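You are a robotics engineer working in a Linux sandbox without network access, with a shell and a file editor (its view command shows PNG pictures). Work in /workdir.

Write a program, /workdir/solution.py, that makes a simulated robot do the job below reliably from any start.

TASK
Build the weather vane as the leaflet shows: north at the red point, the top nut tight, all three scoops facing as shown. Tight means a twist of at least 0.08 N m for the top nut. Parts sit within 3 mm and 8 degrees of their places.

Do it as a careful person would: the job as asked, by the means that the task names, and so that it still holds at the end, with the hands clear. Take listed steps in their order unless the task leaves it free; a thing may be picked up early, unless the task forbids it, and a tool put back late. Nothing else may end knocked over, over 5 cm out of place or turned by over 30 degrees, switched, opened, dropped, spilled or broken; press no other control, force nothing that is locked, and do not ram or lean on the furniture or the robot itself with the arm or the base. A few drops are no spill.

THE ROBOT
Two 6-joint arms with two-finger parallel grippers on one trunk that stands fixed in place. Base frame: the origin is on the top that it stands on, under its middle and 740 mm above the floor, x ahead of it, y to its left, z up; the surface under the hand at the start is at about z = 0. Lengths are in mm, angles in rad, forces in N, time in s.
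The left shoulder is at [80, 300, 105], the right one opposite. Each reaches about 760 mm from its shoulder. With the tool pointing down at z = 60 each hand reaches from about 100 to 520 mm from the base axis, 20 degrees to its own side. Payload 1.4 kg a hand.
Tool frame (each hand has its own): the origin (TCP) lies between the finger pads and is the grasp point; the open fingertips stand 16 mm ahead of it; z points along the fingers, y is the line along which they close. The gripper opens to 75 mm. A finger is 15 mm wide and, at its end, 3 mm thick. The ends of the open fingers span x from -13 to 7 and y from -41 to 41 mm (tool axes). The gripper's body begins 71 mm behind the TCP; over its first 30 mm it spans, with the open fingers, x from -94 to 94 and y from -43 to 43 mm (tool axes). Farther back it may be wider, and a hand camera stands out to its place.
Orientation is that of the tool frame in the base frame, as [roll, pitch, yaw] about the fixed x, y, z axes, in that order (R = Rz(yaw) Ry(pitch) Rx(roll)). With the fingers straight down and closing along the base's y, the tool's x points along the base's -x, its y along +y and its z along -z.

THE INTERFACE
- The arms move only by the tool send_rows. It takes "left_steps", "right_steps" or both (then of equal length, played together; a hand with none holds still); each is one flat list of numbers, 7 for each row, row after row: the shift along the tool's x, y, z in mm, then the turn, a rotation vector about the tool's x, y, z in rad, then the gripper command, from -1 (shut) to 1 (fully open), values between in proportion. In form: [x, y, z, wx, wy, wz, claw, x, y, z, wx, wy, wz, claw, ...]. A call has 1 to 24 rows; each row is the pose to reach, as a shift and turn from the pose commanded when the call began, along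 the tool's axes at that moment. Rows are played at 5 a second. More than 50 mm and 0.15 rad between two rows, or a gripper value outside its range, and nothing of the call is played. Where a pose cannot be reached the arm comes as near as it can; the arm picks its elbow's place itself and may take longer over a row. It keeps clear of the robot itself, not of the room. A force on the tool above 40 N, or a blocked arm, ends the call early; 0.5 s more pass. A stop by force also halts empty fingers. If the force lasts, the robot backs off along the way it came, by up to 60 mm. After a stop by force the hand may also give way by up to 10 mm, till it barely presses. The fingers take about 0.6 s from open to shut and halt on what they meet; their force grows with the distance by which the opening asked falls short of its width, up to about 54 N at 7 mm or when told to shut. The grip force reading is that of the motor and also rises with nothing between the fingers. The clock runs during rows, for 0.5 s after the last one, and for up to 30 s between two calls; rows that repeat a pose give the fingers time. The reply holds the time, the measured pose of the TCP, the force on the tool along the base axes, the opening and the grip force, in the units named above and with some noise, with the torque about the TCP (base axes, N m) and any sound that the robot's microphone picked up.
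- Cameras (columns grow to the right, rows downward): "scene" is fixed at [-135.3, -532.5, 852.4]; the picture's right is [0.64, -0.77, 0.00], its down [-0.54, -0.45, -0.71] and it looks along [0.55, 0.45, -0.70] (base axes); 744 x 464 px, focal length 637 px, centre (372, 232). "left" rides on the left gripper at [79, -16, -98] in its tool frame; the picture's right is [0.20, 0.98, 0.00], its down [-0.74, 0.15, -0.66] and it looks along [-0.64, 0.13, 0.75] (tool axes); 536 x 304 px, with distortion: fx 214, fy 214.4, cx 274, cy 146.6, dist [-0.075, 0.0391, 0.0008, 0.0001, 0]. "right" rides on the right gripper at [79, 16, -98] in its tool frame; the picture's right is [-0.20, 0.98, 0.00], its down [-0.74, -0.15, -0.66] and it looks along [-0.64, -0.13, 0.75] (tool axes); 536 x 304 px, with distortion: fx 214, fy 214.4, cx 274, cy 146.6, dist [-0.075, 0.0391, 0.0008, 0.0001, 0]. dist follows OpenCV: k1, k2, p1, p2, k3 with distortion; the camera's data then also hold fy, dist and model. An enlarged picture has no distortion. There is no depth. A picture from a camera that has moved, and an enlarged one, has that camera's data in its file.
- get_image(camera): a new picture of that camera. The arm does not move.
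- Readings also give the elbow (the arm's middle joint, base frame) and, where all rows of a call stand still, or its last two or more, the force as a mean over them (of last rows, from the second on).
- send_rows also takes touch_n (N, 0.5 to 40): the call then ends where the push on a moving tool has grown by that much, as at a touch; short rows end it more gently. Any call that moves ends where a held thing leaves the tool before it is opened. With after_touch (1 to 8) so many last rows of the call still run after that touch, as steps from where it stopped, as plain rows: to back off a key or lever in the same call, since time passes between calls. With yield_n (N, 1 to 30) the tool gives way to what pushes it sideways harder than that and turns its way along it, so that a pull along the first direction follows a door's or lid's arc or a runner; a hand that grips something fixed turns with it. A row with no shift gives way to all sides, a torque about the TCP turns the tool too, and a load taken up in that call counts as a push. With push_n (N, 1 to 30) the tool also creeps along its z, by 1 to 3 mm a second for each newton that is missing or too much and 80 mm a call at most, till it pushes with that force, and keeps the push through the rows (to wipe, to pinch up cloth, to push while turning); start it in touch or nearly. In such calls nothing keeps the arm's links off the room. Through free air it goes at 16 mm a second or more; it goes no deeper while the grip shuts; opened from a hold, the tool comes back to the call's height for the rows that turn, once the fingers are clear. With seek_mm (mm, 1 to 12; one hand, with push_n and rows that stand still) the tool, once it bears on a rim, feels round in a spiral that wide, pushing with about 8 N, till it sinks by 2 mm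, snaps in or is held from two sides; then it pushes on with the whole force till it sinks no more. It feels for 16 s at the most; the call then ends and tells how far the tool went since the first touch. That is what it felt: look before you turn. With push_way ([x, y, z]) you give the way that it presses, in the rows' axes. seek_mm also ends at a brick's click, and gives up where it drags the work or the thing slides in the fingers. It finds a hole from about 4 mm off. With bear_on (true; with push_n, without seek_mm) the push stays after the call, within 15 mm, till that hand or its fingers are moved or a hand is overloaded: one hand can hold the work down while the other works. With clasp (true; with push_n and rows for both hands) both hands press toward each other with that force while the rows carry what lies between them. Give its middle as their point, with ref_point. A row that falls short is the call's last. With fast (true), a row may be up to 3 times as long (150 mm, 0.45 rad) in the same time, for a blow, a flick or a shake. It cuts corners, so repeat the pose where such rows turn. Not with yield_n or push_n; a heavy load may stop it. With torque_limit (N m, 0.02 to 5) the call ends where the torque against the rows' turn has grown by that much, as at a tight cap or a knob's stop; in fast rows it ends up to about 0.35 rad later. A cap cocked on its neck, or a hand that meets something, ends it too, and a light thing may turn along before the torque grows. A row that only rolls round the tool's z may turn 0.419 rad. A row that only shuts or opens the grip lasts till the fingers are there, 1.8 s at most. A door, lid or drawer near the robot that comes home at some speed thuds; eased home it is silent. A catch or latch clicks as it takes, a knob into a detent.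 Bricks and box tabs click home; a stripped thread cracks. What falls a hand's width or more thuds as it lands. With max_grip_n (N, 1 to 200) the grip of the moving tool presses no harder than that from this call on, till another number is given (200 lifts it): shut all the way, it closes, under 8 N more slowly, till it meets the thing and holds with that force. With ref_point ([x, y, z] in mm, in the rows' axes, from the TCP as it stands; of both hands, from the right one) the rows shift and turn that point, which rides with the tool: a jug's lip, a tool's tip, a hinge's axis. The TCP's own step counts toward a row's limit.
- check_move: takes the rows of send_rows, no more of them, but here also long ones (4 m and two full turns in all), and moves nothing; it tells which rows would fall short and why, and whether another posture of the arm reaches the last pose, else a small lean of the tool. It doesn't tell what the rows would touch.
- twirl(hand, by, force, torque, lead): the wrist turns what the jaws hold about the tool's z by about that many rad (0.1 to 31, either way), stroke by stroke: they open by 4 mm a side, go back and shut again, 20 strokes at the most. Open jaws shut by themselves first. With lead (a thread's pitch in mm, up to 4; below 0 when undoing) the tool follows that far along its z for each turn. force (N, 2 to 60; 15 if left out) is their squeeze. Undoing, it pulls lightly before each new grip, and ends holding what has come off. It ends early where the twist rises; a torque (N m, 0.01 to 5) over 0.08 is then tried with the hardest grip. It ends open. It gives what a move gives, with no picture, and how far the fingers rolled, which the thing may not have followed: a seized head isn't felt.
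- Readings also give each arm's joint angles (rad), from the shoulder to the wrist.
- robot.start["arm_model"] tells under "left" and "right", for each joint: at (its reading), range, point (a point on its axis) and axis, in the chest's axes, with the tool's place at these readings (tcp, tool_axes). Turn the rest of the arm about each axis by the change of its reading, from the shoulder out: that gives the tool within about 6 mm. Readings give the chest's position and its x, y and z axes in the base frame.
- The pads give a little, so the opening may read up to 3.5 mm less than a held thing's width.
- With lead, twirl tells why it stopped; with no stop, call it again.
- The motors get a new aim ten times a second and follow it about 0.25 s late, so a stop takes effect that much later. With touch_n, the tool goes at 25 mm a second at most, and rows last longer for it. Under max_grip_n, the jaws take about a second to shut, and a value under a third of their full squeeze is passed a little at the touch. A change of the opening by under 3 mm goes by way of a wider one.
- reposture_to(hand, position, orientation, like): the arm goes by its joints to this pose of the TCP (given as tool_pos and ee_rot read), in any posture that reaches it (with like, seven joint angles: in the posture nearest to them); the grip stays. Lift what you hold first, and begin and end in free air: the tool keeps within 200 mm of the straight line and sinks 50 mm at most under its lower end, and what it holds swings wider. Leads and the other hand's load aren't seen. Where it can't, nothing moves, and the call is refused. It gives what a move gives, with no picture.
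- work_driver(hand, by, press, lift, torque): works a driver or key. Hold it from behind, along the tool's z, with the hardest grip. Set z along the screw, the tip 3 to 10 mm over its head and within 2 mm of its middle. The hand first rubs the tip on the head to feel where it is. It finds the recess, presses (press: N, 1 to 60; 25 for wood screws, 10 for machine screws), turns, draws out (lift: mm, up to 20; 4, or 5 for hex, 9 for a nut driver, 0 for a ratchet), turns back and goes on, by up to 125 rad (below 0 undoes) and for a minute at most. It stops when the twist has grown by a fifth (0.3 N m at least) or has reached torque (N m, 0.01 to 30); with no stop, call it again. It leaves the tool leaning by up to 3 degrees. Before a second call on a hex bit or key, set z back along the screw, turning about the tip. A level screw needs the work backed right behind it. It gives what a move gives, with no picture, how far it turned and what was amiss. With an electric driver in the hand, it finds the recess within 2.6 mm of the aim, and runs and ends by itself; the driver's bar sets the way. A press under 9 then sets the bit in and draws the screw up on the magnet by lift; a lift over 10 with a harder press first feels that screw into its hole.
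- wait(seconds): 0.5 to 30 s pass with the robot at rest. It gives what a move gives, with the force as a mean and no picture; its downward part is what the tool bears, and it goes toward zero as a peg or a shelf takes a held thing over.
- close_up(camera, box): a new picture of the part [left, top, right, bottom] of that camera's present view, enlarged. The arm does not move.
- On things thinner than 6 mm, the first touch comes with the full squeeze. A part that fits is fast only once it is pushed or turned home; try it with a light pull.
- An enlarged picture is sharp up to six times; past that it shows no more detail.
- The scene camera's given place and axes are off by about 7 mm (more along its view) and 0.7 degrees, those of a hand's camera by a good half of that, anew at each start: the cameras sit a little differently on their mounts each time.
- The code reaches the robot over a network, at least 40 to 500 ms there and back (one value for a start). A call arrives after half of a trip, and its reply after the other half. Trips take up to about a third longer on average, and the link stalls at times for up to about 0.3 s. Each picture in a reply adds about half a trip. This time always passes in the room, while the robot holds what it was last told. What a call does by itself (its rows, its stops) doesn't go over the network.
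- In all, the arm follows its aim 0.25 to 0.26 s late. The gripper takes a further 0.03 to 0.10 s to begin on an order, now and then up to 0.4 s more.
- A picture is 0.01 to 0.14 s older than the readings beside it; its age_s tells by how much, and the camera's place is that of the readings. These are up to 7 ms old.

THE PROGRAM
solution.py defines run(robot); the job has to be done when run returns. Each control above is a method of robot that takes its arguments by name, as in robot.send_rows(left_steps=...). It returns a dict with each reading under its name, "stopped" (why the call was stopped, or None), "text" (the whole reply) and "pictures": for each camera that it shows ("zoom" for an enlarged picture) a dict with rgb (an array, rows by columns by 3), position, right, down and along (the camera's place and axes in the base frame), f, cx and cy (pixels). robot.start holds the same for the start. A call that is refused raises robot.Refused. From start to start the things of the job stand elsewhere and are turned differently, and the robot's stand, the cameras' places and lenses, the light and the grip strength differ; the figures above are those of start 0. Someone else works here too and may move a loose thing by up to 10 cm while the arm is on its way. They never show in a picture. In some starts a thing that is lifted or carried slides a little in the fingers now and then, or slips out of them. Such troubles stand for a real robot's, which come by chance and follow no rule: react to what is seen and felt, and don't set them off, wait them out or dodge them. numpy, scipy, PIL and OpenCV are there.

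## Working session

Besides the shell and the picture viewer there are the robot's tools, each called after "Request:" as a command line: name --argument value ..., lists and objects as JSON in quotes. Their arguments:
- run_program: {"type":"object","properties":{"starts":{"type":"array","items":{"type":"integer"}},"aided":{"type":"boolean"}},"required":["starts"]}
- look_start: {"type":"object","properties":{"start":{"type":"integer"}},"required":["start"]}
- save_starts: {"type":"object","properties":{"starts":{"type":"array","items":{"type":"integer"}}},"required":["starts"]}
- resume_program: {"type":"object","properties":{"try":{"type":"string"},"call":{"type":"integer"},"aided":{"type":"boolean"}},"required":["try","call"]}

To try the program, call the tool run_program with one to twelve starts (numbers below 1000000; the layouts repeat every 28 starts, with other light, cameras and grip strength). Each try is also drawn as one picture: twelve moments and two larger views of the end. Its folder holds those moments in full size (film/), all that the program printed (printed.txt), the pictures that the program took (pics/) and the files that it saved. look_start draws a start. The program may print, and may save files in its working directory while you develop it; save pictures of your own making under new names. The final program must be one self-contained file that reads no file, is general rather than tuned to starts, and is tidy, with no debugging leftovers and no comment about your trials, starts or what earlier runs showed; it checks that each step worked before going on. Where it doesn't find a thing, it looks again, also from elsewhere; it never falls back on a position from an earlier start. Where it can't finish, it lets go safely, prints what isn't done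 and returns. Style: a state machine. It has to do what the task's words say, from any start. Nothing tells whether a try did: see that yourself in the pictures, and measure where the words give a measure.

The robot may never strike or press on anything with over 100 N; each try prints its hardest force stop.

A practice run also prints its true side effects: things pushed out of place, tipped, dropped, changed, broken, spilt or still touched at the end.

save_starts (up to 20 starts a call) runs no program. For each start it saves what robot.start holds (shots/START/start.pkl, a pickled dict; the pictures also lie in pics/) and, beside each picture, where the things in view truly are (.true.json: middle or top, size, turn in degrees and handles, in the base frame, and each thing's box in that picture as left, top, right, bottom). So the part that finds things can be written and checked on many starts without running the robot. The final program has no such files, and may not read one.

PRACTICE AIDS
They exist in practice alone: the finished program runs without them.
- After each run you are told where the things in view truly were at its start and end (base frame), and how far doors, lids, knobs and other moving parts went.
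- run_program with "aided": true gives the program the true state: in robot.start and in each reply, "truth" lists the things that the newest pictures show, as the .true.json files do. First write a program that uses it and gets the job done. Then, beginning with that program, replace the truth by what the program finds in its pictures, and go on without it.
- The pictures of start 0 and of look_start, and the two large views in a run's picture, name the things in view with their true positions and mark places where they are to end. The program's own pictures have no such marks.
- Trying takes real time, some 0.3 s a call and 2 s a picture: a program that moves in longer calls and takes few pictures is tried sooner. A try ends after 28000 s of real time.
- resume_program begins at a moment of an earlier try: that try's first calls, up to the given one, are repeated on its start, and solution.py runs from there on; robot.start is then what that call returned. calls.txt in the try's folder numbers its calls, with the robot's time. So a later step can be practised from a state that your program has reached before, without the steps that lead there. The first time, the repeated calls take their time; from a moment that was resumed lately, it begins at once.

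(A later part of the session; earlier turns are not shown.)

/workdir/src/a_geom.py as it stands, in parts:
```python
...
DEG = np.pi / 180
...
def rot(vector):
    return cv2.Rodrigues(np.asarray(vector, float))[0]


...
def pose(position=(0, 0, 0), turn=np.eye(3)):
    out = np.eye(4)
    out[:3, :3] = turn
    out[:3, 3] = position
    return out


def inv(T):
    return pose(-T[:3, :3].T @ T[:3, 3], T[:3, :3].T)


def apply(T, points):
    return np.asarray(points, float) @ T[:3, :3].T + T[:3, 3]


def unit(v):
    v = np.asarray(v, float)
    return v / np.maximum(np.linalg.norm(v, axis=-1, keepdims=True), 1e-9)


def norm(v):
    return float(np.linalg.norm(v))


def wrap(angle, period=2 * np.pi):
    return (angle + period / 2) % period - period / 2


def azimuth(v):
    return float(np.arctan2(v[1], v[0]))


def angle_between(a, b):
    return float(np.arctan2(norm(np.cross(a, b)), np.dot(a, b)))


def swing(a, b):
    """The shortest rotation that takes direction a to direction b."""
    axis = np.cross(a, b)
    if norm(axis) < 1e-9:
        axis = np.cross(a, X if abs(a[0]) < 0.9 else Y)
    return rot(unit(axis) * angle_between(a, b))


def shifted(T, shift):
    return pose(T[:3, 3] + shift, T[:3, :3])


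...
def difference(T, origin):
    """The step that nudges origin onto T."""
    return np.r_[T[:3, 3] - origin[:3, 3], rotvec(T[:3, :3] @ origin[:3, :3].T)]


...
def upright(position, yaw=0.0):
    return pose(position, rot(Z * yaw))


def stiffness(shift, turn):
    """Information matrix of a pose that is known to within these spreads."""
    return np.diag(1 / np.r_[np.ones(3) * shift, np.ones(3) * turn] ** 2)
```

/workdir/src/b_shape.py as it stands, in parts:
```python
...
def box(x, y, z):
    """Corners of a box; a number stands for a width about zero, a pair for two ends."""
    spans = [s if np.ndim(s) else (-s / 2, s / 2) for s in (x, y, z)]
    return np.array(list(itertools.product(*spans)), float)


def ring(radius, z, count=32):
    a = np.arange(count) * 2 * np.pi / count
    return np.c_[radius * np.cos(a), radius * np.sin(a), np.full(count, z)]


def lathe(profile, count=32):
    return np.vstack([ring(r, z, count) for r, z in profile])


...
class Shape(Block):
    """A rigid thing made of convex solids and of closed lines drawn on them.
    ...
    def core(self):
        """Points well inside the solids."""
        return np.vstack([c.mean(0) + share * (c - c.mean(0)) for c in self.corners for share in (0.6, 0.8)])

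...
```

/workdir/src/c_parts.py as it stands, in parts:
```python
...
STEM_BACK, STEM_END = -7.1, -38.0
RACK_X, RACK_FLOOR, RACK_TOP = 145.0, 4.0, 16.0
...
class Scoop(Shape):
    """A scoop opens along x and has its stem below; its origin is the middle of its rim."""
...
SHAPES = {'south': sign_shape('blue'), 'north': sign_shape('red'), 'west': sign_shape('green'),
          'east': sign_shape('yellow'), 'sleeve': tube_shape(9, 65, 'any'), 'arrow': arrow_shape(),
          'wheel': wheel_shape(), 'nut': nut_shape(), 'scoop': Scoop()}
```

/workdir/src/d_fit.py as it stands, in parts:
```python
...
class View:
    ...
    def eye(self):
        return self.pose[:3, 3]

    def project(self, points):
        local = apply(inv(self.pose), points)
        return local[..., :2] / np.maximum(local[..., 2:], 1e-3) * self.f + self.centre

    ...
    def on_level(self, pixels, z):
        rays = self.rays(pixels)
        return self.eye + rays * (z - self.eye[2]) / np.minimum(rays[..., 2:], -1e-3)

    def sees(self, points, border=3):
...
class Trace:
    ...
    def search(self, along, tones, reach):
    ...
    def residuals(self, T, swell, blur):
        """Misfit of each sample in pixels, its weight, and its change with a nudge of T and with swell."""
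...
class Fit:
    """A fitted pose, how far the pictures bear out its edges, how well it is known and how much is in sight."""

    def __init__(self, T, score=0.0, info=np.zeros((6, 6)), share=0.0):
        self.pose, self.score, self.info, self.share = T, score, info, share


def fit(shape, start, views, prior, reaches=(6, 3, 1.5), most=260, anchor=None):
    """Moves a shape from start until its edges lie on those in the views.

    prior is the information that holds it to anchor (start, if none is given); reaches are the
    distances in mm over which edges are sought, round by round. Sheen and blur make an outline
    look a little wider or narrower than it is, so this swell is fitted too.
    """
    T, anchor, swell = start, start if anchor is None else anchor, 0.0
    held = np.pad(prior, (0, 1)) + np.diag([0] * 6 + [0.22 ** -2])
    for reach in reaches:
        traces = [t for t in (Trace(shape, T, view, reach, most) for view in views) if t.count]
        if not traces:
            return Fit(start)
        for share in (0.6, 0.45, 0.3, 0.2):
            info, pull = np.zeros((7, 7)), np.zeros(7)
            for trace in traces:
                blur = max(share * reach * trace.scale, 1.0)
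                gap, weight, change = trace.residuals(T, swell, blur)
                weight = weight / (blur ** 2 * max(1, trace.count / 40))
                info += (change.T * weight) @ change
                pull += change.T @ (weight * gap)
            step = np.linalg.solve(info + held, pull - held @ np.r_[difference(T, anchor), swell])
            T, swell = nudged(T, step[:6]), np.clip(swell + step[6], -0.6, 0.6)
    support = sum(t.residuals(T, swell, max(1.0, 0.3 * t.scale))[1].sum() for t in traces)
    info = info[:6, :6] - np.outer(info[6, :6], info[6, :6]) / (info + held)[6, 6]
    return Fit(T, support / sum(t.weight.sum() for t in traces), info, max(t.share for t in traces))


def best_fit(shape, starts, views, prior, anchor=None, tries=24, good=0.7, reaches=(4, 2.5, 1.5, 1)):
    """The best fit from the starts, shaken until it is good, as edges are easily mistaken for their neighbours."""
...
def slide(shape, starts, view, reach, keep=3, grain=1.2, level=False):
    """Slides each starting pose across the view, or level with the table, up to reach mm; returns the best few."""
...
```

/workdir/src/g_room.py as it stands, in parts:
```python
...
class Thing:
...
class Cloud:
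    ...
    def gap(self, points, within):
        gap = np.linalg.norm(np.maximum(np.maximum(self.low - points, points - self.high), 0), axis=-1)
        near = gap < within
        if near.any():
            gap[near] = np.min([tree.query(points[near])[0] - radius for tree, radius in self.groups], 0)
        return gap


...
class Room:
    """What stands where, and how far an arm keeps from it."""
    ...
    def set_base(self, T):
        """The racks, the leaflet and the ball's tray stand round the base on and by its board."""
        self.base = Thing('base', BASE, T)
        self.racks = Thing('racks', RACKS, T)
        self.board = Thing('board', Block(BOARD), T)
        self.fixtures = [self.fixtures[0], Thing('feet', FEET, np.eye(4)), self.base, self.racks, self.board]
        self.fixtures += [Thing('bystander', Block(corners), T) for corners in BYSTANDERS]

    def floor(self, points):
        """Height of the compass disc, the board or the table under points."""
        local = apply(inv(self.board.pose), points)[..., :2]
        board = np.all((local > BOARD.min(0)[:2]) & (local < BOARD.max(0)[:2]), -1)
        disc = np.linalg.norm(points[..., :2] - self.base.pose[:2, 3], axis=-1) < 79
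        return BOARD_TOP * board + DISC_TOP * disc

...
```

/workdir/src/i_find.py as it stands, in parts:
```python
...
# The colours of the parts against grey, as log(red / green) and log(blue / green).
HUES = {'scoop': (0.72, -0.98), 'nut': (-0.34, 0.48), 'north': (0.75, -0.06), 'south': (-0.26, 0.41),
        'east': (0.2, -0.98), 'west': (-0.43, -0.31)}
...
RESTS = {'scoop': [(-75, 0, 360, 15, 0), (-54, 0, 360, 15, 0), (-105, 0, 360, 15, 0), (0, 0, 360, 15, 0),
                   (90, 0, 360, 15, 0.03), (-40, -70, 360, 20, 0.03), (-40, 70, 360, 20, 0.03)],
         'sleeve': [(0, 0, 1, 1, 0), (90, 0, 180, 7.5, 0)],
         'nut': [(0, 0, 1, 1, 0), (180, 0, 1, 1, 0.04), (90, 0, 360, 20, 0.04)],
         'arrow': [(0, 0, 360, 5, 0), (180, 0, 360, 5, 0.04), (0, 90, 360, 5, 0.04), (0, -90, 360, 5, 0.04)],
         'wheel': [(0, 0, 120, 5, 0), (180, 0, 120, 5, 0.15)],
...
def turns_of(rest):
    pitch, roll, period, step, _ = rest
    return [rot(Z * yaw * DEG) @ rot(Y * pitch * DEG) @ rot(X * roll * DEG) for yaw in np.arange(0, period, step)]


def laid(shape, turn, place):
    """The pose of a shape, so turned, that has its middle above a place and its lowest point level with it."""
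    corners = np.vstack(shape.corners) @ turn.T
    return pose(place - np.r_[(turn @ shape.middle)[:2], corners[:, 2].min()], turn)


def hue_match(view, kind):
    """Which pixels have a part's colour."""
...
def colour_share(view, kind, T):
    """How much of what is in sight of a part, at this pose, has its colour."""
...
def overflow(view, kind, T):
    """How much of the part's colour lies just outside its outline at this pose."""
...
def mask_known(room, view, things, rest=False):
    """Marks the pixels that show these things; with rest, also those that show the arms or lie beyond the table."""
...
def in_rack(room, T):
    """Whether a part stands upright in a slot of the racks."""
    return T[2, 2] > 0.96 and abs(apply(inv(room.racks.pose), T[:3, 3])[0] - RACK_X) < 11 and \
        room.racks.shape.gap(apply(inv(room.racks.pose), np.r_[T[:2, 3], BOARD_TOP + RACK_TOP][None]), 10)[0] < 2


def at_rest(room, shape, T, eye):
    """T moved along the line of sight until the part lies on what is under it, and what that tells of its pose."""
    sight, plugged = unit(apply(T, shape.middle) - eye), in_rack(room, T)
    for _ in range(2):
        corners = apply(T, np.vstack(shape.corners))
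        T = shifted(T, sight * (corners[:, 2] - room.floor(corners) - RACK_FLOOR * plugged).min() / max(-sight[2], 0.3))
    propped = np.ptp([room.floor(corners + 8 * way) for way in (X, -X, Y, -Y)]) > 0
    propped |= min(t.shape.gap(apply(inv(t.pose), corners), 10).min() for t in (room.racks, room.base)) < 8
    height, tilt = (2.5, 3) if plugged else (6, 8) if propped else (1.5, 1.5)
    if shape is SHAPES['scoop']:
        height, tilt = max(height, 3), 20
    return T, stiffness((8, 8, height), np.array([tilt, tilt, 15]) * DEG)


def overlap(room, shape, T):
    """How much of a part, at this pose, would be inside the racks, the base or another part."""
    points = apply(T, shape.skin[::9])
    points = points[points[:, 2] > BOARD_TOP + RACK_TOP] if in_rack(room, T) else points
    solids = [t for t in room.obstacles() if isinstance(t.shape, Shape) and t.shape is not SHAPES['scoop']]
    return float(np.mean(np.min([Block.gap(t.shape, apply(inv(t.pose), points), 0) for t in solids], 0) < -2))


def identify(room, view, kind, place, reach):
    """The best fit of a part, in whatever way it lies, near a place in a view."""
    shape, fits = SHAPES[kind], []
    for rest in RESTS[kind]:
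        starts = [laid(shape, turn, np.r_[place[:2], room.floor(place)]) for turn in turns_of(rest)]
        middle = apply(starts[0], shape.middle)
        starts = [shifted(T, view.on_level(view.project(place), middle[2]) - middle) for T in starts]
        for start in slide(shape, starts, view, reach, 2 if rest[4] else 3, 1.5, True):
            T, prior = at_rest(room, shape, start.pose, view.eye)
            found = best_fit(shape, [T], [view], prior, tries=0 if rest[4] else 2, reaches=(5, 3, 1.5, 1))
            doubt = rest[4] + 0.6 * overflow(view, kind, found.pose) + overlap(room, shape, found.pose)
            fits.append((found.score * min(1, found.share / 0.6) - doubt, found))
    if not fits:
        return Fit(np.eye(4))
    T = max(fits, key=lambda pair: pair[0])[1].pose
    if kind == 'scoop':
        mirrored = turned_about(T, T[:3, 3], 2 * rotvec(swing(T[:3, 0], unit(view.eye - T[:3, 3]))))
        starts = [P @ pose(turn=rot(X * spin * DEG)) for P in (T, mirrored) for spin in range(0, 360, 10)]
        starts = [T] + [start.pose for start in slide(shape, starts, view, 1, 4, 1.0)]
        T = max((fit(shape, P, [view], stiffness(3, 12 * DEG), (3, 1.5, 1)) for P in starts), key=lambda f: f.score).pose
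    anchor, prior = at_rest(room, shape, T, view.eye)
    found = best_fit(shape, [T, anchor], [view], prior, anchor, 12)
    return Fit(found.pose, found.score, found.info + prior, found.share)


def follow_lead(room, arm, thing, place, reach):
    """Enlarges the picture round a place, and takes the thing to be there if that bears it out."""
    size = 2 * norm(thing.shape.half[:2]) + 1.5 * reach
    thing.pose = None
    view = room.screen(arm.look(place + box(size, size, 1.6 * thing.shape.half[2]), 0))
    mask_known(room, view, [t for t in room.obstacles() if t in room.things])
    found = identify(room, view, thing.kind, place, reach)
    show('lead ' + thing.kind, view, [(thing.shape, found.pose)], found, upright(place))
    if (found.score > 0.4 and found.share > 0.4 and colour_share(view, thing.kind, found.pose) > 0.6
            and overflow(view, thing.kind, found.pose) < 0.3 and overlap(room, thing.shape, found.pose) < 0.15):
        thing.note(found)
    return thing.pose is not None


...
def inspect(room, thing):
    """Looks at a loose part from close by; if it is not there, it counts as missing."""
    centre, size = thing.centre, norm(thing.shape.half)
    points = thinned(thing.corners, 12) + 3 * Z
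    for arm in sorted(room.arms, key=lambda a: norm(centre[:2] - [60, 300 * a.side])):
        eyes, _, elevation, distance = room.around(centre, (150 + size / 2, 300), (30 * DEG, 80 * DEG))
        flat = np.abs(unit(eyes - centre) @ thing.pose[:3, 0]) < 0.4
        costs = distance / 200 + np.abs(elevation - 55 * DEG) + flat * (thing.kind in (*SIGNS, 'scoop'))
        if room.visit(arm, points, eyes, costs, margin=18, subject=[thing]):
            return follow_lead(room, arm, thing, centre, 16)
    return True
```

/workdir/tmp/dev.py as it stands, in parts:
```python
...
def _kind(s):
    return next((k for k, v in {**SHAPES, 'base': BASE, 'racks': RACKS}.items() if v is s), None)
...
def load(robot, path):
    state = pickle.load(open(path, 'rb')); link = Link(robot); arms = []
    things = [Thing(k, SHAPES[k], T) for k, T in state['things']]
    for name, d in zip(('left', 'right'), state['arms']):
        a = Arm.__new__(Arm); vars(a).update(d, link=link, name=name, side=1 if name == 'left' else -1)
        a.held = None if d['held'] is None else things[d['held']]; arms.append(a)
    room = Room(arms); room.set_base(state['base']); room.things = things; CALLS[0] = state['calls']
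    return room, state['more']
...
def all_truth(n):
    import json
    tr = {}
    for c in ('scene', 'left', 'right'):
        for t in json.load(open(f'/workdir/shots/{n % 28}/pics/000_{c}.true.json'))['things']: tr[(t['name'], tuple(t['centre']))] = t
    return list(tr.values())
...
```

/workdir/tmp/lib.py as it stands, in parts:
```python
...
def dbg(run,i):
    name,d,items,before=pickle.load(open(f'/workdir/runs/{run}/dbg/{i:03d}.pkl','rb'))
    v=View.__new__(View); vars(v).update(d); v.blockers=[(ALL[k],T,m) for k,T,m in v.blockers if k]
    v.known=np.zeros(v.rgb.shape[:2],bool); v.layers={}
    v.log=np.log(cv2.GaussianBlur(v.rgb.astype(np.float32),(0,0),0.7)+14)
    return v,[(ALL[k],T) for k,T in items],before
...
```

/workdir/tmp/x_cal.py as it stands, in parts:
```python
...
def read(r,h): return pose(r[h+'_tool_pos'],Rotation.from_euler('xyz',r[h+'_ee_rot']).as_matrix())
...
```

View /workdir/tmp/a.png

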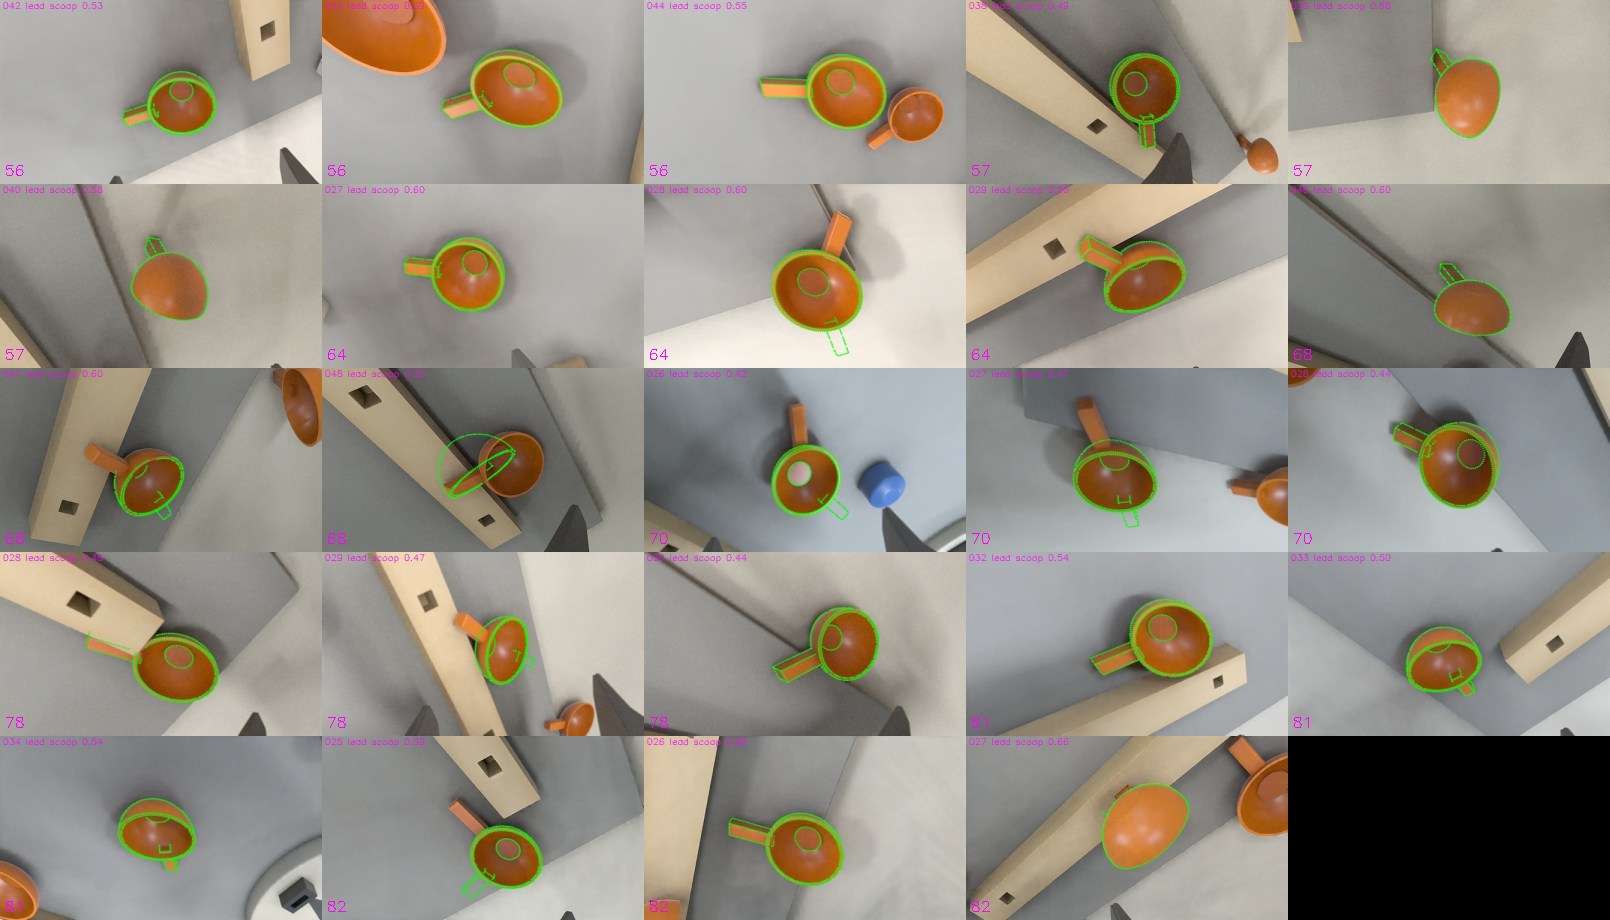

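```bash
cd /workdir; cat >> tmp/lib.py <<'EOF'
import re
def logs(run,pat,after=''):
    L=open(f'/workdir/runs/{run}/log.txt').read()
    if after: L=L.split(after)[1]
    return [int(m.group(1)) for m in re.finditer(r'^(\d+) '+pat,L,re.M)]
def fake_room(run,state='cal'):
    B=pickle.load(open(f'/workdir/runs/{run}/{state}.pkl','rb'))['base']; n=int(run.split('start')[1].split('_')[0]); tr=all_truth(n)
    b=[t for t in tr if 'base' in t['name']][0]['centre']; W=B@inv(upright((b[0],b[1],11)))
    class A: held=None
    room=Room([A(),A()]); room.set_base(B)
    return room,[(k,apply(W,t['centre']),t['tilt'],t['yaw']) for t in tr for k in SHAPES if k in t['name']]
EOF
cat > tmp/t9.py <<'EOF'
exec(open('/workdir/tmp/lib.py').read()); exec(open('/workdir/tmp/dev.py').read())
for n in (56,57,64,68,70,78,81,82):
    run=f'018_start{n}'; room,truth=fake_room(run)
    for i in logs(run,'lead scoop','SAVED surveyed'):
        v,items,before=dbg(run,i); T=items[0][1]
        ch=v.log[...,::2]-v.log[...,1:2]; plain=np.abs(ch).max(2)<.25; ch=ch-np.median(ch[plain],0)
        def c(P):
            P=P[v.sees(P)]
            if not len(P): return None
            p=v.project(P).round().astype(int); return np.median(ch[p[:,1],p[:,0]],0)
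        wood=apply(room.racks.pose,np.array([(RACK_X+5,y,RACK_TOP+.7) for y in range(-390,-170,5)]))
        print(n,i,'cup',c(apply(T,SHAPES['scoop'].core[:300])),'stem',c(apply(T,box((-8,-6),2,(-35,-25)))),'wood',c(wood),'share %.2f'%colour_share(v,'scoop',T),'ovl %.2f'%overlap(room,SHAPES['scoop'],T))
EOF
python3 tmp/t9.py
```

```text
56 42 cup [ 0.69 -0.5 ] stem [ 0.56 -0.43] wood [ 0.14 -0.23] share 0.56 ovl 0.00
56 43 cup [ 0.74 -0.71] stem [ 0.5  -0.35] wood None share 0.92 ovl 0.00
56 44 cup [ 0.76 -0.86] stem [ 0.58 -0.75] wood None share 0.94 ovl 0.00
57 38 cup [ 0.68 -0.54] stem [ 0.61 -0.57] wood [ 0.1  -0.18] share 0.59 ovl 0.00
57 39 cup [ 0.66 -0.81] stem [ 0.56 -0.47] wood None share 0.96 ovl 0.00
57 40 cup [ 0.6  -0.51] stem [ 0.44 -0.27] wood [ 0.09 -0.14] share 0.84 ovl 0.00
64 27 cup [ 0.73 -0.78] stem [ 0.66 -0.89] wood None share 0.87 ovl 0.00
64 28 cup [ 0.74 -0.66] stem [ 0.   -0.01] wood None share 0.91 ovl 0.00
64 29 cup [ 0.69 -0.76] stem [ 0.64 -0.7 ] wood [ 0.12 -0.22] share 0.94 ovl 0.00
68 46 cup [ 0.59 -0.52] stem [ 0.43 -0.26] wood None share 0.88 ovl 0.00
68 47 cup [ 0.67 -0.64] stem [0.   0.03] wood [ 0.13 -0.21] share 0.79 ovl 0.00
68 48 cup [ 0.15 -0.17] stem [ 0.76 -0.48] wood [ 0.13 -0.21] share 0.13 ovl 0.00
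70 26 cup [ 0.73 -0.65] stem [ 0.02 -0.  ] wood [ 0.15 -0.24] share 0.54 ovl 0.00
70 27 cup [ 0.65 -0.63] stem [ 0.34 -0.39] wood None share 0.92 ovl 0.00
70 28 cup [ 0.69 -0.42] stem [ 0.61 -0.55] wood None share 0.44 ovl 0.00
78 28 cup [ 0.73 -0.82] stem [ 0.39 -0.31] wood [ 0.12 -0.22] share 0.82 ovl 0.00
78 29 cup [ 0.72 -0.92] stem [ 0.41 -0.61] wood [ 0.11 -0.21] share 0.93 ovl 0.00
78 30 cup [ 0.71 -0.77] stem [ 0.66 -0.95] wood None share 0.92 ovl 0.00
81 32 cup [ 0.71 -0.66] stem [ 0.66 -0.83] wood [ 0.12 -0.22] share 0.91 ovl 0.00
81 33 cup [ 0.67 -0.81] stem [ 0.69 -0.88] wood [ 0.12 -0.22] share 0.91 ovl 0.00
81 34 cup [ 0.65 -0.76] stem [ 0.65 -0.72] wood None share 0.93 ovl 0.00
82 25 cup [ 0.72 -0.63] stem [-0.01  0.  ] wood [ 0.12 -0.23] share 0.60 ovl 0.00
82 26 cup [ 0.72 -0.67] stem [ 0.62 -0.65] wood [ 0.1  -0.16] share 0.91 ovl 0.00
82 27 cup [ 0.61 -0.81] stem [ 0.6  -0.78] wood [ 0.11 -0.22] share 0.95 ovl 0.06
```

```bash
cd /workdir; python3 - <<'EOF'
import re,cv2,numpy as np,glob
ims=[]
for n in (56,57,64,68,70,78,81,82):
    L=open(f'runs/018_start{n}/log.txt').read().split('SAVED surveyed')[0]
    for m in re.finditer(r'(\d+) lead (sleeve|wheel|arrow)',L):
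        im=cv2.resize(cv2.imread(f'runs/018_start{n}/dbg/{m.group(1)}.jpg'),None,fx=.4,fy=.4,interpolation=cv2.INTER_AREA); cv2.putText(im,str(n)+' '+L[m.start():].split('[')[0].replace('lead ',''),(4,115),0,.45,(255,0,255),1); ims.append(im)
print(len(ims))
while len(ims)%8: ims.append(ims[0]*0)
cv2.imwrite('tmp/a.png',np.vstack([np.hstack(ims[i:i+8]) for i in range(0,len(ims),8)]))
EOF
```

```text
47
```

View /workdir/tmp/a.png

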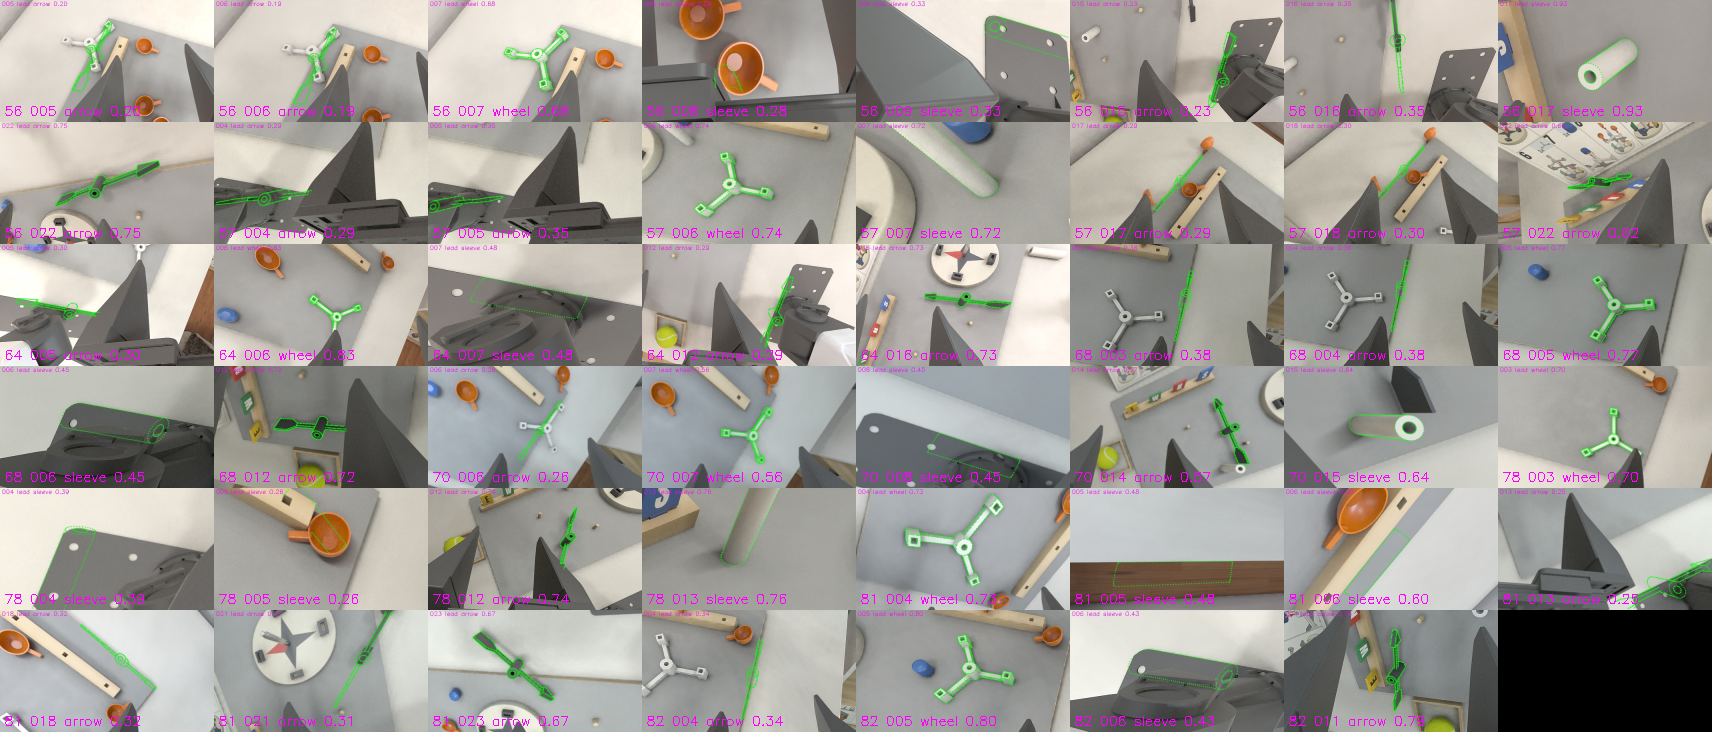

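```bash
cd /workdir; python3 - <<'EOF'
p='/workdir/src/d_fit.py'; s=open(p).read()
s=s.replace('''    """A fitted pose, how far the pictures bear out its edges, how well it is known and how much is in sight."""

    def __init__(self, T, score=0.0, info=np.zeros((6, 6)), share=0.0):
        self.pose, self.score, self.info, self.share = T, score, info, share
''','''    """A fitted pose and how well it is known.

    score tells how far the pictures bear out its edges, least the same for the edges that run in
    the worst direction, and share how much of it is in sight.
    """

    def __init__(self, T, score=0.0, info=np.zeros((6, 6)), share=0.0, least=0.0):
        self.pose, self.score, self.info, self.share, self.least = T, score, info, share, least
''')
s=s.replace('''    support = sum(t.residuals(T, swell, max(1.0, 0.3 * t.scale))[1].sum() for t in traces)
''','''    support = np.concatenate([t.residuals(T, swell, max(1.0, 0.3 * t.scale))[1] for t in traces])
    weight = np.concatenate([t.weight for t in traces])
    facing = (np.vstack([t.normal for t in traces]) @ ring(1, 0, 16)[:8, :2].T) ** 4
''')
s=s.replace('''    return Fit(T, support / sum(t.weight.sum() for t in traces), info, max(t.share for t in traces))''',
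'''    return Fit(T, support.sum() / weight.sum(), info, max(t.share for t in traces),
               np.min(support @ facing / (weight @ facing + 0.5)))''')
open(p,'w').write(s)
p='/workdir/src/i_find.py'; s=open(p).read()
s=s.replace("'scoop': (0.72, -0.98)","'scoop': (0.62, -0.6)")
s=s.replace("size = 2 * norm(thing.shape.half[:2]) + 1.5 * reach","size = 2 * norm(thing.shape.half) + reach")
a=s.index("def at_rest"); b=s.index("def overlap")
s=s[:a]+'''def at_rest(room, shape, T, eye):
    """T moved along the line of sight until the part lies on what is under it, and what that tells of its pose."""
    standing = shape is SHAPES['scoop'] and T[2, 2] > 0.9
    if standing:
        T = pose(T[:3, 3], swing(T[:3, 2], Z) @ T[:3, :3])
    sight, plugged = unit(apply(T, shape.middle) - eye), in_rack(room, T)
    for _ in range(2):
        corners = apply(T, np.vstack(shape.corners))
        T = shifted(T, sight * (corners[:, 2] - room.floor(corners) - RACK_FLOOR * plugged).min() / max(-sight[2], 0.3))
    propped = np.ptp([room.floor(corners + 8 * way) for way in (X, -X, Y, -Y)]) > 0
    propped |= min(t.shape.gap(apply(inv(t.pose), corners), 10).min() for t in (room.racks, room.base)) < 8
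    height, tilt = (2.5, 3) if plugged or standing else (6, 8) if propped else (1.5, 1.5)
    if shape is SHAPES['scoop'] and not standing:
        height, tilt = max(height, 2.5), 20
    return T, stiffness((8, 8, height), np.array([tilt, tilt, 15]) * DEG)


def stem_seen(view, T):
    """From 1 where a scoop's stem shows at this pose, by 0 where it would be hidden, to -1 where it is lacking."""
    points = apply(T, np.linspace([STEM_BACK, 0, STEM_END + 1], [STEM_BACK, 0, -20], 18))
    aside = np.linalg.norm(np.cross(unit(points - view.eye), T[:3, 3] - view.eye), axis=1) > 21
    pixels = view.project(points[aside & view.sees(points)]).round().astype(int)
    return float(np.sum(2 * hue_match(view, 'scoop')[pixels[:, 1], pixels[:, 0]] - 1) / len(points))


'''+s[b:]
a=s.index("def identify"); b=s.index("def follow_lead")
s=s[:a]+'''def identify(room, view, kind, place, reach):
    """The best fit of a part, in whatever way it lies, near a place in a view."""
    shape, fits = SHAPES[kind], []

    def attempt(start, oddness, tries):
        anchor, prior = at_rest(room, shape, start, view.eye)
        found = best_fit(shape, [anchor], [view], prior, tries=tries, reaches=(5, 3, 1.5, 1))
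        found.info = found.info + prior
        merit = found.score * min(1, found.share / 0.6) + (0.3 * stem_seen(view, found.pose) if kind == 'scoop' else 0)
        merit -= oddness + 0.6 * overflow(view, kind, found.pose) + overlap(room, shape, found.pose)
        fits.append((merit - 0.01 * abs(difference(found.pose, anchor)[2]), oddness, found))
        fits.sort(key=lambda entry: -entry[0])

    for rest in RESTS[kind]:
        starts = [laid(shape, turn, np.r_[place[:2], room.floor(place)]) for turn in turns_of(rest)]
        middle = apply(starts[0], shape.middle)
        starts = [shifted(T, view.on_level(view.project(place), middle[2]) - middle) for T in starts]
        for start in slide(shape, starts, view, reach, 2 if rest[4] else 3, 1.5, True):
            attempt(start.pose, rest[4], 0 if rest[4] else 2)
    if not fits:
        return Fit(np.eye(4))
    if kind == 'scoop':
        for T in [found.pose for _, _, found in fits[:3]]:
            spins = [T @ pose(turn=rot(X * spin * DEG)) for spin in range(0, 360, 5)]
            shown = np.array([stem_seen(view, P) for P in spins])
            attempt(spins[np.argmax(shown + (np.roll(shown, 1) + np.roll(shown, -1)) / 2)], 0, 3)
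    attempt(fits[0][2].pose, fits[0][1], 10)
    return fits[0][2]


'''+s[b:]
open(p,'w').write(s)
EOF
cat > tmp/t10.py <<'EOF'
exec(open('/workdir/tmp/lib.py').read()); exec(open('/workdir/tmp/dev.py').read())
rows=[]
for n in map(int,sys.argv[2:]):
    run=f'018_start{n}'; room,truth=fake_room(run); close=logs(run,'lead','SAVED surveyed')
    for i in logs(run,'lead ('+sys.argv[1]+')'):
        v,items,before=dbg(run,i); sh=items[0][0]; k=_kind(sh)
        others=[Thing(_kind(s),s,T) for s,T,m in v.blockers if _kind(s) in SHAPES]; room.things=others; mask_known(room,v,others)
        t=time.time(); f=identify(room,v,k,before[:3,3],16 if i in close else 28); t=time.time()-t
        c=apply(f.pose,sh.middle if k!='wheel' else [0,0,10]); T=[x for x in truth if x[0]==k]
        if not T: continue
        _,cc,tilt,yaw=min(T,key=lambda x:norm(x[1]-c))
        d=norm(c-cc) if k!='wheel' else abs(norm(c-cc)-15)
        print(k,n,i,'C' if i in close else 's','%.1fs err %.0f tilt %.0f'%(t,d,angle_between(f.pose[:3,2],Z)/DEG-tilt),'yaw %.0f'%wrap(azimuth(f.pose[:3,1])/DEG-yaw+180,360) if k=='scoop' else '','sc %.2f least %.2f sh %.2f col %.2f ov %.2f ol %.2f'%(f.score,f.least,f.share,colour_share(v,k,f.pose),overflow(v,k,f.pose),overlap(room,sh,f.pose)),'stem %.2f'%stem_seen(v,f.pose) if k=='scoop' else '')
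EOF
export OMP_NUM_THREADS=1; (python3 tmp/t10.py '' 56 57 64 68 > tmp/o1.txt &  python3 tmp/t10.py '' 70 78 81 82 > tmp/o2.txt; wait); cat tmp/o1.txt tmp/o2.txt | sort -s -k1,1 > tmp/o.txt; grep scoop tmp/o.txt | cut -d' ' -f2- | awk '$5>4 || $7>4 || $7<-4 || $9>5 || $9<-5 || $11<0.45 || $17<0.75'; grep -c scoop tmp/o.txt; python3 - <<'EOF'
import re,numpy as np
R={}
for l in open('/workdir/tmp/o.txt'):
    g=lambda k:float(re.search(k+r' (\S+)',l).group(1))
    good=g('err')<9 and abs(g('tilt'))<9
    R.setdefault((l.split()[0],good),[]).append([g('sc'),g('least'),g(' sh'),g('col'),g('ov'),g(' ol')])
    if not good and l.split()[0] not in('scoop','arrow'): print(l.rstrip())
for k,v in R.items(): v=np.array(v); print(k,len(v),v.min(0),v.max(0))
EOF
```

```text
56 2 s 1.8s err 3 tilt 1 yaw -0 sc 0.54 least 0.52 sh 1.00 col 0.94 ov 0.00 ol 0.00 stem 0.83
56 3 s 1.6s err 3 tilt 1 yaw 0 sc 0.50 least 0.46 sh 1.00 col 0.71 ov 0.00 ol 0.00 stem 0.72
56 4 s 1.7s err 3 tilt 1 yaw 0 sc 0.50 least 0.45 sh 0.88 col 0.66 ov 0.00 ol 0.00 stem 0.50
56 33 s 1.8s err 2 tilt 1 yaw 0 sc 0.54 least 0.52 sh 0.82 col 0.98 ov 0.00 ol 0.00 stem 0.83
56 42 C 1.9s err 2 tilt 0 yaw -0 sc 0.52 least 0.50 sh 1.00 col 0.98 ov 0.00 ol 0.00 stem 0.78
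56 43 C 1.8s err 2 tilt 0 yaw 1 sc 0.59 least 0.58 sh 1.00 col 0.96 ov 0.00 ol 0.00 stem 0.67
56 44 C 1.9s err 2 tilt 0 yaw 0 sc 0.55 least 0.53 sh 1.00 col 0.97 ov 0.00 ol 0.00 stem 0.94
57 15 s 1.8s err 2 tilt 0 yaw 1 sc 0.48 least 0.44 sh 1.00 col 0.98 ov 0.00 ol 0.00 stem 0.89
57 16 s 1.9s err 3 tilt 0 yaw 0 sc 0.62 least 0.53 sh 1.00 col 0.99 ov 0.00 ol 0.00 stem 0.67
57 21 s 1.8s err 1 tilt 0 yaw -1 sc 0.56 least 0.40 sh 0.75 col 1.00 ov 0.00 ol 0.00 stem 0.44
57 38 C 1.9s err 2 tilt -0 yaw 1 sc 0.49 least 0.47 sh 1.00 col 0.98 ov 0.00 ol 0.00 stem 0.72
57 39 C 1.6s err 4 tilt 0 yaw -0 sc 0.58 least 0.51 sh 1.00 col 0.99 ov 0.00 ol 0.00 stem 0.61
57 40 C 1.6s err 1 tilt 0 yaw 1 sc 0.58 least 0.55 sh 1.00 col 1.00 ov 0.00 ol 0.00 stem 0.44
64 2 s 1.3s err 2 tilt 1 yaw 1 sc 0.67 least 0.64 sh 1.00 col 0.65 ov 0.00 ol 0.00 stem 0.89
64 3 s 1.4s err 1 tilt -0 yaw 1 sc 0.56 least 0.54 sh 1.00 col 0.97 ov 0.00 ol 0.00 stem 0.67
64 14 s 1.7s err 2 tilt -0 yaw 1 sc 0.54 least 0.50 sh 1.00 col 0.96 ov 0.00 ol 0.00 stem 0.89
64 27 C 2.1s err 1 tilt 1 yaw 1 sc 0.60 least 0.57 sh 1.00 col 0.96 ov 0.00 ol 0.00 stem 0.72
64 28 C 2.2s err 3 tilt -1 yaw 0 sc 0.58 least 0.52 sh 1.00 col 0.96 ov 0.00 ol 0.00 stem 0.94
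64 29 C 2.4s err 2 tilt 0 yaw 1 sc 0.55 least 0.51 sh 1.00 col 0.98 ov 0.00 ol 0.00 stem 0.89
68 14 s 1.8s err 3 tilt -0 yaw 1 sc 0.51 least 0.47 sh 1.00 col 0.95 ov 0.00 ol 0.00 stem 1.00
68 15 s 1.7s err 2 tilt 0 yaw 0 sc 0.64 least 0.57 sh 1.00 col 1.00 ov 0.00 ol 0.00 stem 0.00
68 16 s 2.2s err 3 tilt -0 yaw 1 sc 0.51 least 0.46 sh 1.00 col 0.95 ov 0.00 ol 0.00 stem 1.00
68 21 s 1.4s err 16 tilt -42 yaw -165 sc 0.73 least 0.67 sh 0.37 col 0.93 ov 0.00 ol 0.00 stem 0.00
68 26 s 2.3s err 3 tilt -0 yaw 9 sc 0.60 least 0.47 sh 0.97 col 0.96 ov 0.04 ol 0.00 stem 0.00
68 37 s 2.2s err 4 tilt -0 yaw 1 sc 0.60 least 0.57 sh 0.80 col 0.97 ov 0.00 ol 0.00 stem 0.94
68 46 C 2.1s err 2 tilt 1 yaw 1 sc 0.60 least 0.57 sh 1.00 col 0.99 ov 0.00 ol 0.00 stem 0.72
68 47 C 2.4s err 2 tilt -0 yaw 1 sc 0.61 least 0.57 sh 0.65 col 0.91 ov 0.00 ol 0.00 stem 0.06
68 48 C 2.1s err 15 tilt 14 yaw -164 sc 0.27 least 0.16 sh 0.65 col 0.36 ov 0.00 ol 0.16 stem 0.89
70 2 s 1.9s err 2 tilt -0 yaw 2 sc 0.47 least 0.44 sh 1.00 col 0.95 ov 0.00 ol 0.00 stem 0.83
70 3 s 1.6s err 4 tilt 0 yaw 1 sc 0.44 least 0.42 sh 0.88 col 0.97 ov 0.00 ol 0.00 stem 1.00
70 4 s 1.8s err 7 tilt 0 yaw -7 sc 0.44 least 0.39 sh 0.67 col 0.96 ov 0.00 ol 0.00 stem 1.00
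70 17 s 1.7s err 5 tilt 0 yaw 1 sc 0.46 least 0.37 sh 1.00 col 0.98 ov 0.00 ol 0.00 stem 0.00
70 26 C 1.8s err 1 tilt 1 yaw 1 sc 0.40 least 0.37 sh 1.00 col 0.62 ov 0.00 ol 0.00 stem 1.00
70 27 C 1.7s err 2 tilt 0 yaw -1 sc 0.44 least 0.39 sh 1.00 col 0.97 ov 0.00 ol 0.00 stem 0.89
70 28 C 1.6s err 2 tilt 1 yaw 1 sc 0.44 least 0.40 sh 1.00 col 0.69 ov 0.00 ol 0.00 stem 0.72
78 2 s 1.3s err 3 tilt 1 yaw -0 sc 0.41 least 0.38 sh 0.98 col 1.00 ov 0.01 ol 0.00 stem 0.94
78 15 s 2.1s err 4 tilt 0 yaw -0 sc 0.43 least 0.39 sh 1.00 col 0.95 ov 0.00 ol 0.00 stem 1.00
78 16 s 2.0s err 3 tilt 0 yaw 0 sc 0.42 least 0.37 sh 1.00 col 0.96 ov 0.00 ol 0.00 stem 1.00
78 28 C 2.0s err 4 tilt -7 yaw -25 sc 0.34 least 0.28 sh 0.87 col 0.99 ov 0.00 ol 0.00 stem 0.83
78 29 C 2.1s err 4 tilt -0 yaw -1 sc 0.47 least 0.40 sh 1.00 col 0.97 ov 0.00 ol 0.00 stem 0.83
78 30 C 2.0s err 1 tilt 1 yaw -0 sc 0.44 least 0.43 sh 1.00 col 0.97 ov 0.00 ol 0.00 stem 1.00
81 2 s 1.6s err 3 tilt -0 yaw 0 sc 0.54 least 0.51 sh 0.83 col 0.95 ov 0.00 ol 0.00 stem 0.83
81 3 s 1.7s err 3 tilt 0 yaw -0 sc 0.53 least 0.49 sh 1.00 col 0.97 ov 0.00 ol 0.00 stem 0.00
81 15 s 1.7s err 3 tilt 1 yaw 1 sc 0.52 least 0.49 sh 1.00 col 0.96 ov 0.00 ol 0.00 stem 0.00
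81 32 C 1.8s err 1 tilt -0 yaw -0 sc 0.54 least 0.49 sh 1.00 col 0.96 ov 0.00 ol 0.00 stem 0.94
81 33 C 1.9s err 2 tilt 0 yaw -0 sc 0.50 least 0.47 sh 1.00 col 0.97 ov 0.00 ol 0.00 stem 0.00
81 34 C 1.9s err 1 tilt 0 yaw 0 sc 0.54 least 0.52 sh 1.00 col 0.98 ov 0.00 ol 0.00 stem 0.00
82 2 s 1.7s err 6 tilt 1 yaw 1 sc 0.57 least 0.54 sh 1.00 col 0.96 ov 0.00 ol 0.00 stem 0.78
82 13 s 2.0s err 3 tilt 0 yaw 0 sc 0.55 least 0.52 sh 1.00 col 1.00 ov 0.00 ol 0.00 stem 0.89
82 14 s 1.6s err 2 tilt 0 yaw 1 sc 0.71 least 0.61 sh 0.78 col 0.97 ov 0.00 ol 0.00 stem 0.00
82 25 C 2.1s err 2 tilt 0 yaw 1 sc 0.55 least 0.51 sh 1.00 col 0.84 ov 0.00 ol 0.00 stem 1.00
82 26 C 2.1s err 4 tilt 1 yaw -0 sc 0.59 least 0.58 sh 1.00 col 0.96 ov 0.00 ol 0.00 stem 0.89
82 27 C 1.9s err 0 tilt 2 yaw 0 sc 0.66 least 0.62 sh 0.83 col 1.00 ov 0.00 ol 0.00 stem 0.00
53
nut 56 11 s 0.2s err 423 tilt 8  sc 0.36 least 0.26 sh 0.62 col 0.77 ov 0.27 ol 0.04
nut 57 2 s 0.8s err 9 tilt 0  sc 0.73 least 0.63 sh 0.37 col 1.00 ov 0.00 ol 0.00
nut 57 9 s 0.2s err 265 tilt 11  sc 0.37 least 0.29 sh 0.52 col 0.71 ov 0.36 ol 0.00
nut 78 7 s 0.2s err 355 tilt 88  sc 0.41 least 0.34 sh 0.30 col 0.57 ov 0.20 ol 0.00
nut 81 8 s 0.2s err 388 tilt 7  sc 0.29 least 0.12 sh 0.42 col 0.71 ov 0.22 ol 0.00
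nut 82 3 s 0.3s err 5 tilt 90  sc 0.61 least 0.57 sh 1.00 col 1.00 ov 0.00 ol 0.00
sleeve 56 8 s 0.3s err 423 tilt 1  sc 0.28 least 0.15 sh 0.86 col 0.00 ov 0.00 ol 0.00
sleeve 56 9 s 0.3s err 663 tilt 90  sc 0.34 least 0.23 sh 0.88 col 1.00 ov 0.00 ol 0.00
sleeve 57 7 s 0.2s err 9 tilt 0  sc 0.72 least 0.52 sh 0.55 col 1.00 ov 0.00 ol 0.00
sleeve 64 7 s 0.3s err 190 tilt -0  sc 0.48 least 0.17 sh 1.00 col 0.87 ov 0.00 ol 0.00
sleeve 64 23 C 0.3s err 179 tilt 0  sc 0.32 least 0.08 sh 1.00 col 1.00 ov 0.00 ol 0.00
sleeve 68 6 s 0.3s err 665 tilt 89  sc 0.44 least 0.13 sh 1.00 col 1.00 ov 0.00 ol 0.00
sleeve 68 42 C 0.4s err 660 tilt 91  sc 0.39 least 0.26 sh 1.00 col 1.00 ov 0.00 ol 0.00
sleeve 70 8 s 0.3s err 520 tilt 90  sc 0.45 least 0.16 sh 1.00 col 0.52 ov 0.00 ol 0.00
sleeve 78 4 s 0.3s err 533 tilt 90  sc 0.39 least 0.28 sh 0.88 col 0.62 ov 0.00 ol 0.00
sleeve 78 5 s 0.2s err 543 tilt 90  sc 0.22 least 0.17 sh 0.88 col 0.40 ov 0.00 ol 0.00
sleeve 81 5 s 0.3s err 1128 tilt 86  sc 0.48 least 0.05 sh 1.00 col 0.00 ov 0.00 ol 0.00
sleeve 81 6 s 0.3s err 695 tilt 85  sc 0.59 least 0.01 sh 1.00 col 1.00 ov 0.00 ol 0.00
sleeve 81 28 C 0.3s err 668 tilt 79  sc 0.37 least 0.04 sh 0.88 col 0.94 ov 0.00 ol 0.00
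sleeve 82 6 s 0.4s err 503 tilt 90  sc 0.43 least 0.19 sh 1.00 col 1.00 ov 0.00 ol 0.00
sleeve 82 21 C 0.4s err 498 tilt 91  sc 0.41 least 0.30 sh 1.00 col 0.29 ov 0.00 ol 0.00
south 57 3 s 0.5s err 249 tilt 90  sc 0.28 least 0.16 sh 0.32 col 1.00 ov 0.00 ol 0.00
south 78 9 s 0.5s err 25 tilt 54  sc 0.49 least 0.35 sh 0.52 col 0.62 ov 0.00 ol 0.00
west 70 13 s 0.6s err 13 tilt 88  sc 0.63 least 0.46 sh 0.64 col 0.67 ov 0.07 ol 0.00
('arrow', False) 17 [0.19 0.03 0.72 0.04 0.   0.  ] [0.4  0.19 1.   1.   0.   0.  ]
('arrow', True) 16 [0.57 0.46 0.78 0.98 0.   0.  ] [0.84 0.77 1.   1.   0.   0.  ]
('east', True) 16 [0.58 0.46 0.44 1.   0.   0.  ] [0.79 0.76 0.66 1.   0.   0.  ]
('north', True) 16 [0.59 0.44 0.45 0.96 0.   0.  ] [0.89 0.83 0.5  1.   0.   0.  ]
('nut', False) 6 [0.29 0.12 0.3  0.57 0.   0.  ] [0.73 0.63 1.   1.   0.36 0.04]
('nut', True) 13 [0.41 0.35 1.   0.99 0.   0.  ] [0.68 0.61 1.   1.   0.   0.  ]
('scoop', True) 51 [0.34 0.28 0.65 0.62 0.   0.  ] [0.71 0.64 1.   1.   0.04 0.  ]
('scoop', False) 2 [0.27 0.16 0.37 0.36 0.   0.  ] [0.73 0.67 0.65 0.93 0.   0.16]
('sleeve', False) 15 [0.22 0.01 0.55 0.   0.   0.  ] [0.72 0.52 1.   1.   0.   0.  ]
('sleeve', True) 7 [0.64 0.55 0.5  0.95 0.   0.  ] [0.93 0.89 1.   1.   0.   0.  ]
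('south', True) 17 [0.62 0.21 0.34 0.94 0.   0.  ] [0.88 0.85 0.5  1.   0.   0.  ]
('south', False) 2 [0.28 0.16 0.32 0.62 0.   0.  ] [0.49 0.35 0.52 1.   0.   0.  ]
('west', True) 15 [0.65 0.52 0.43 0.67 0.   0.  ] [0.87 0.83 0.52 1.   0.   0.  ]
('west', False) 1 [0.63 0.46 0.64 0.67 0.07 0.  ] [0.63 0.46 0.64 0.67 0.07 0.  ]
('wheel', True) 16 [0.51 0.47 0.79 0.96 0.   0.  ] [0.83 0.79 1.   1.   0.   0.  ]
```

```bash
cd /workdir; python3 - <<'EOF'
p='/workdir/src/i_find.py'; s=open(p).read()
s=s.replace("found.share / 0.6)","found.share / 0.45)")
s=s.replace('''    if (found.score > 0.4 and found.share > 0.4 and colour_share(view, thing.kind, found.pose) > 0.6
            and overflow(view, thing.kind, found.pose) < 0.3 and overlap(room, thing.shape, found.pose) < 0.15):
''','''    clear = found.score > 0.36 if thing.kind in HUES else found.score > 0.45 and found.least > 0.33
    if (clear and found.share > 0.33 and colour_share(view, thing.kind, found.pose) > 0.55
            and overflow(view, thing.kind, found.pose) < 0.17 and overlap(room, thing.shape, found.pose) < 0.15):
''')
s=s.replace("follow_lead(room, arm, thing, centre, 16)","follow_lead(room, arm, thing, centre, 24)")
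open(p,'w').write(s)
EOF
cat > tmp/t11.py <<'EOF'
exec(open('/workdir/tmp/lib.py').read()); exec(open('/workdir/tmp/dev.py').read())
obs=[]
for n in (56,57,64,68,70,78,81,82):
    run=f'018_start{n}'; room,truth=fake_room(run)
    for i in logs(run,'lead scoop','SAVED surveyed'):
        v,items,before=dbg(run,i); room.things=[]
        f=identify(room,v,'scoop',before[:3,3],24); print(n,i,'%.2f'%f.score,end='; ')
        if f.score>.38: obs.append([v,f.pose]); v.layers={}
def mk(P):
    R,RI,DR,DX,SB,SW,SE,DEP=P; ft=rot(Y*np.pi/2).T
    cup=lathe([(R*np.cos(a),-DEP*np.sin(a)) for a in np.linspace(0,1.45,9)],40)@ft
    s=Scoop.__new__(Scoop); Shape.__init__(s,[(cup,'orange'),(box((SB-SW/2,SB+SW/2),SW,(SE,-17)),'orange')],[(ring(r,d,40)@ft,X,'any') for r,d in((RI,0),(DR,DX))],1.0); return s
def cost(P):
    s=mk(P); return np.mean([fit(s,T,[v],stiffness(2,2*DEG),(1.5,1,0.8),500).score for v,T in obs])
P=np.array([20,18.5,7.2,-17,-7.1,6.4,-38,20.]); b=cost(P); print('\n',b)
for step in (.4,.2):
    for k in range(1,8):
        for d in (step,-step):
            while True:
                Q=P.copy(); Q[k]+=d; c=cost(Q)
                if c<=b: break
                P,b=Q,c
    print(P,b)
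EOF
time python3 tmp/t11.py
```

```text
56 42 0.52; 56 43 0.59; 56 44 0.55; 57 38 0.49; 57 39 0.58; 57 40 0.58; 64 27 0.60; 64 28 0.58; 64 29 0.55; 68 46 0.60; 68 47 0.61; 68 48 0.57; 70 26 0.40; 70 27 0.44; 70 28 0.44; 78 28 0.34; 78 29 0.47; 78 30 0.44; 81 32 0.54; 81 33 0.50; 81 34 0.54; 82 25 0.55; 82 26 0.59; 82 27 0.66; 
 0.5378898513153357
[ 20.   18.5   7.2 -17.   -7.1   6.8 -38.   19.6] 0.540851214475392
[ 20.   18.5   7.2 -16.8  -6.7   6.6 -38.   19.4] 0.5444103548821646
real	1m4.832s
user	1m4.801s
sys	0m0.111s
```

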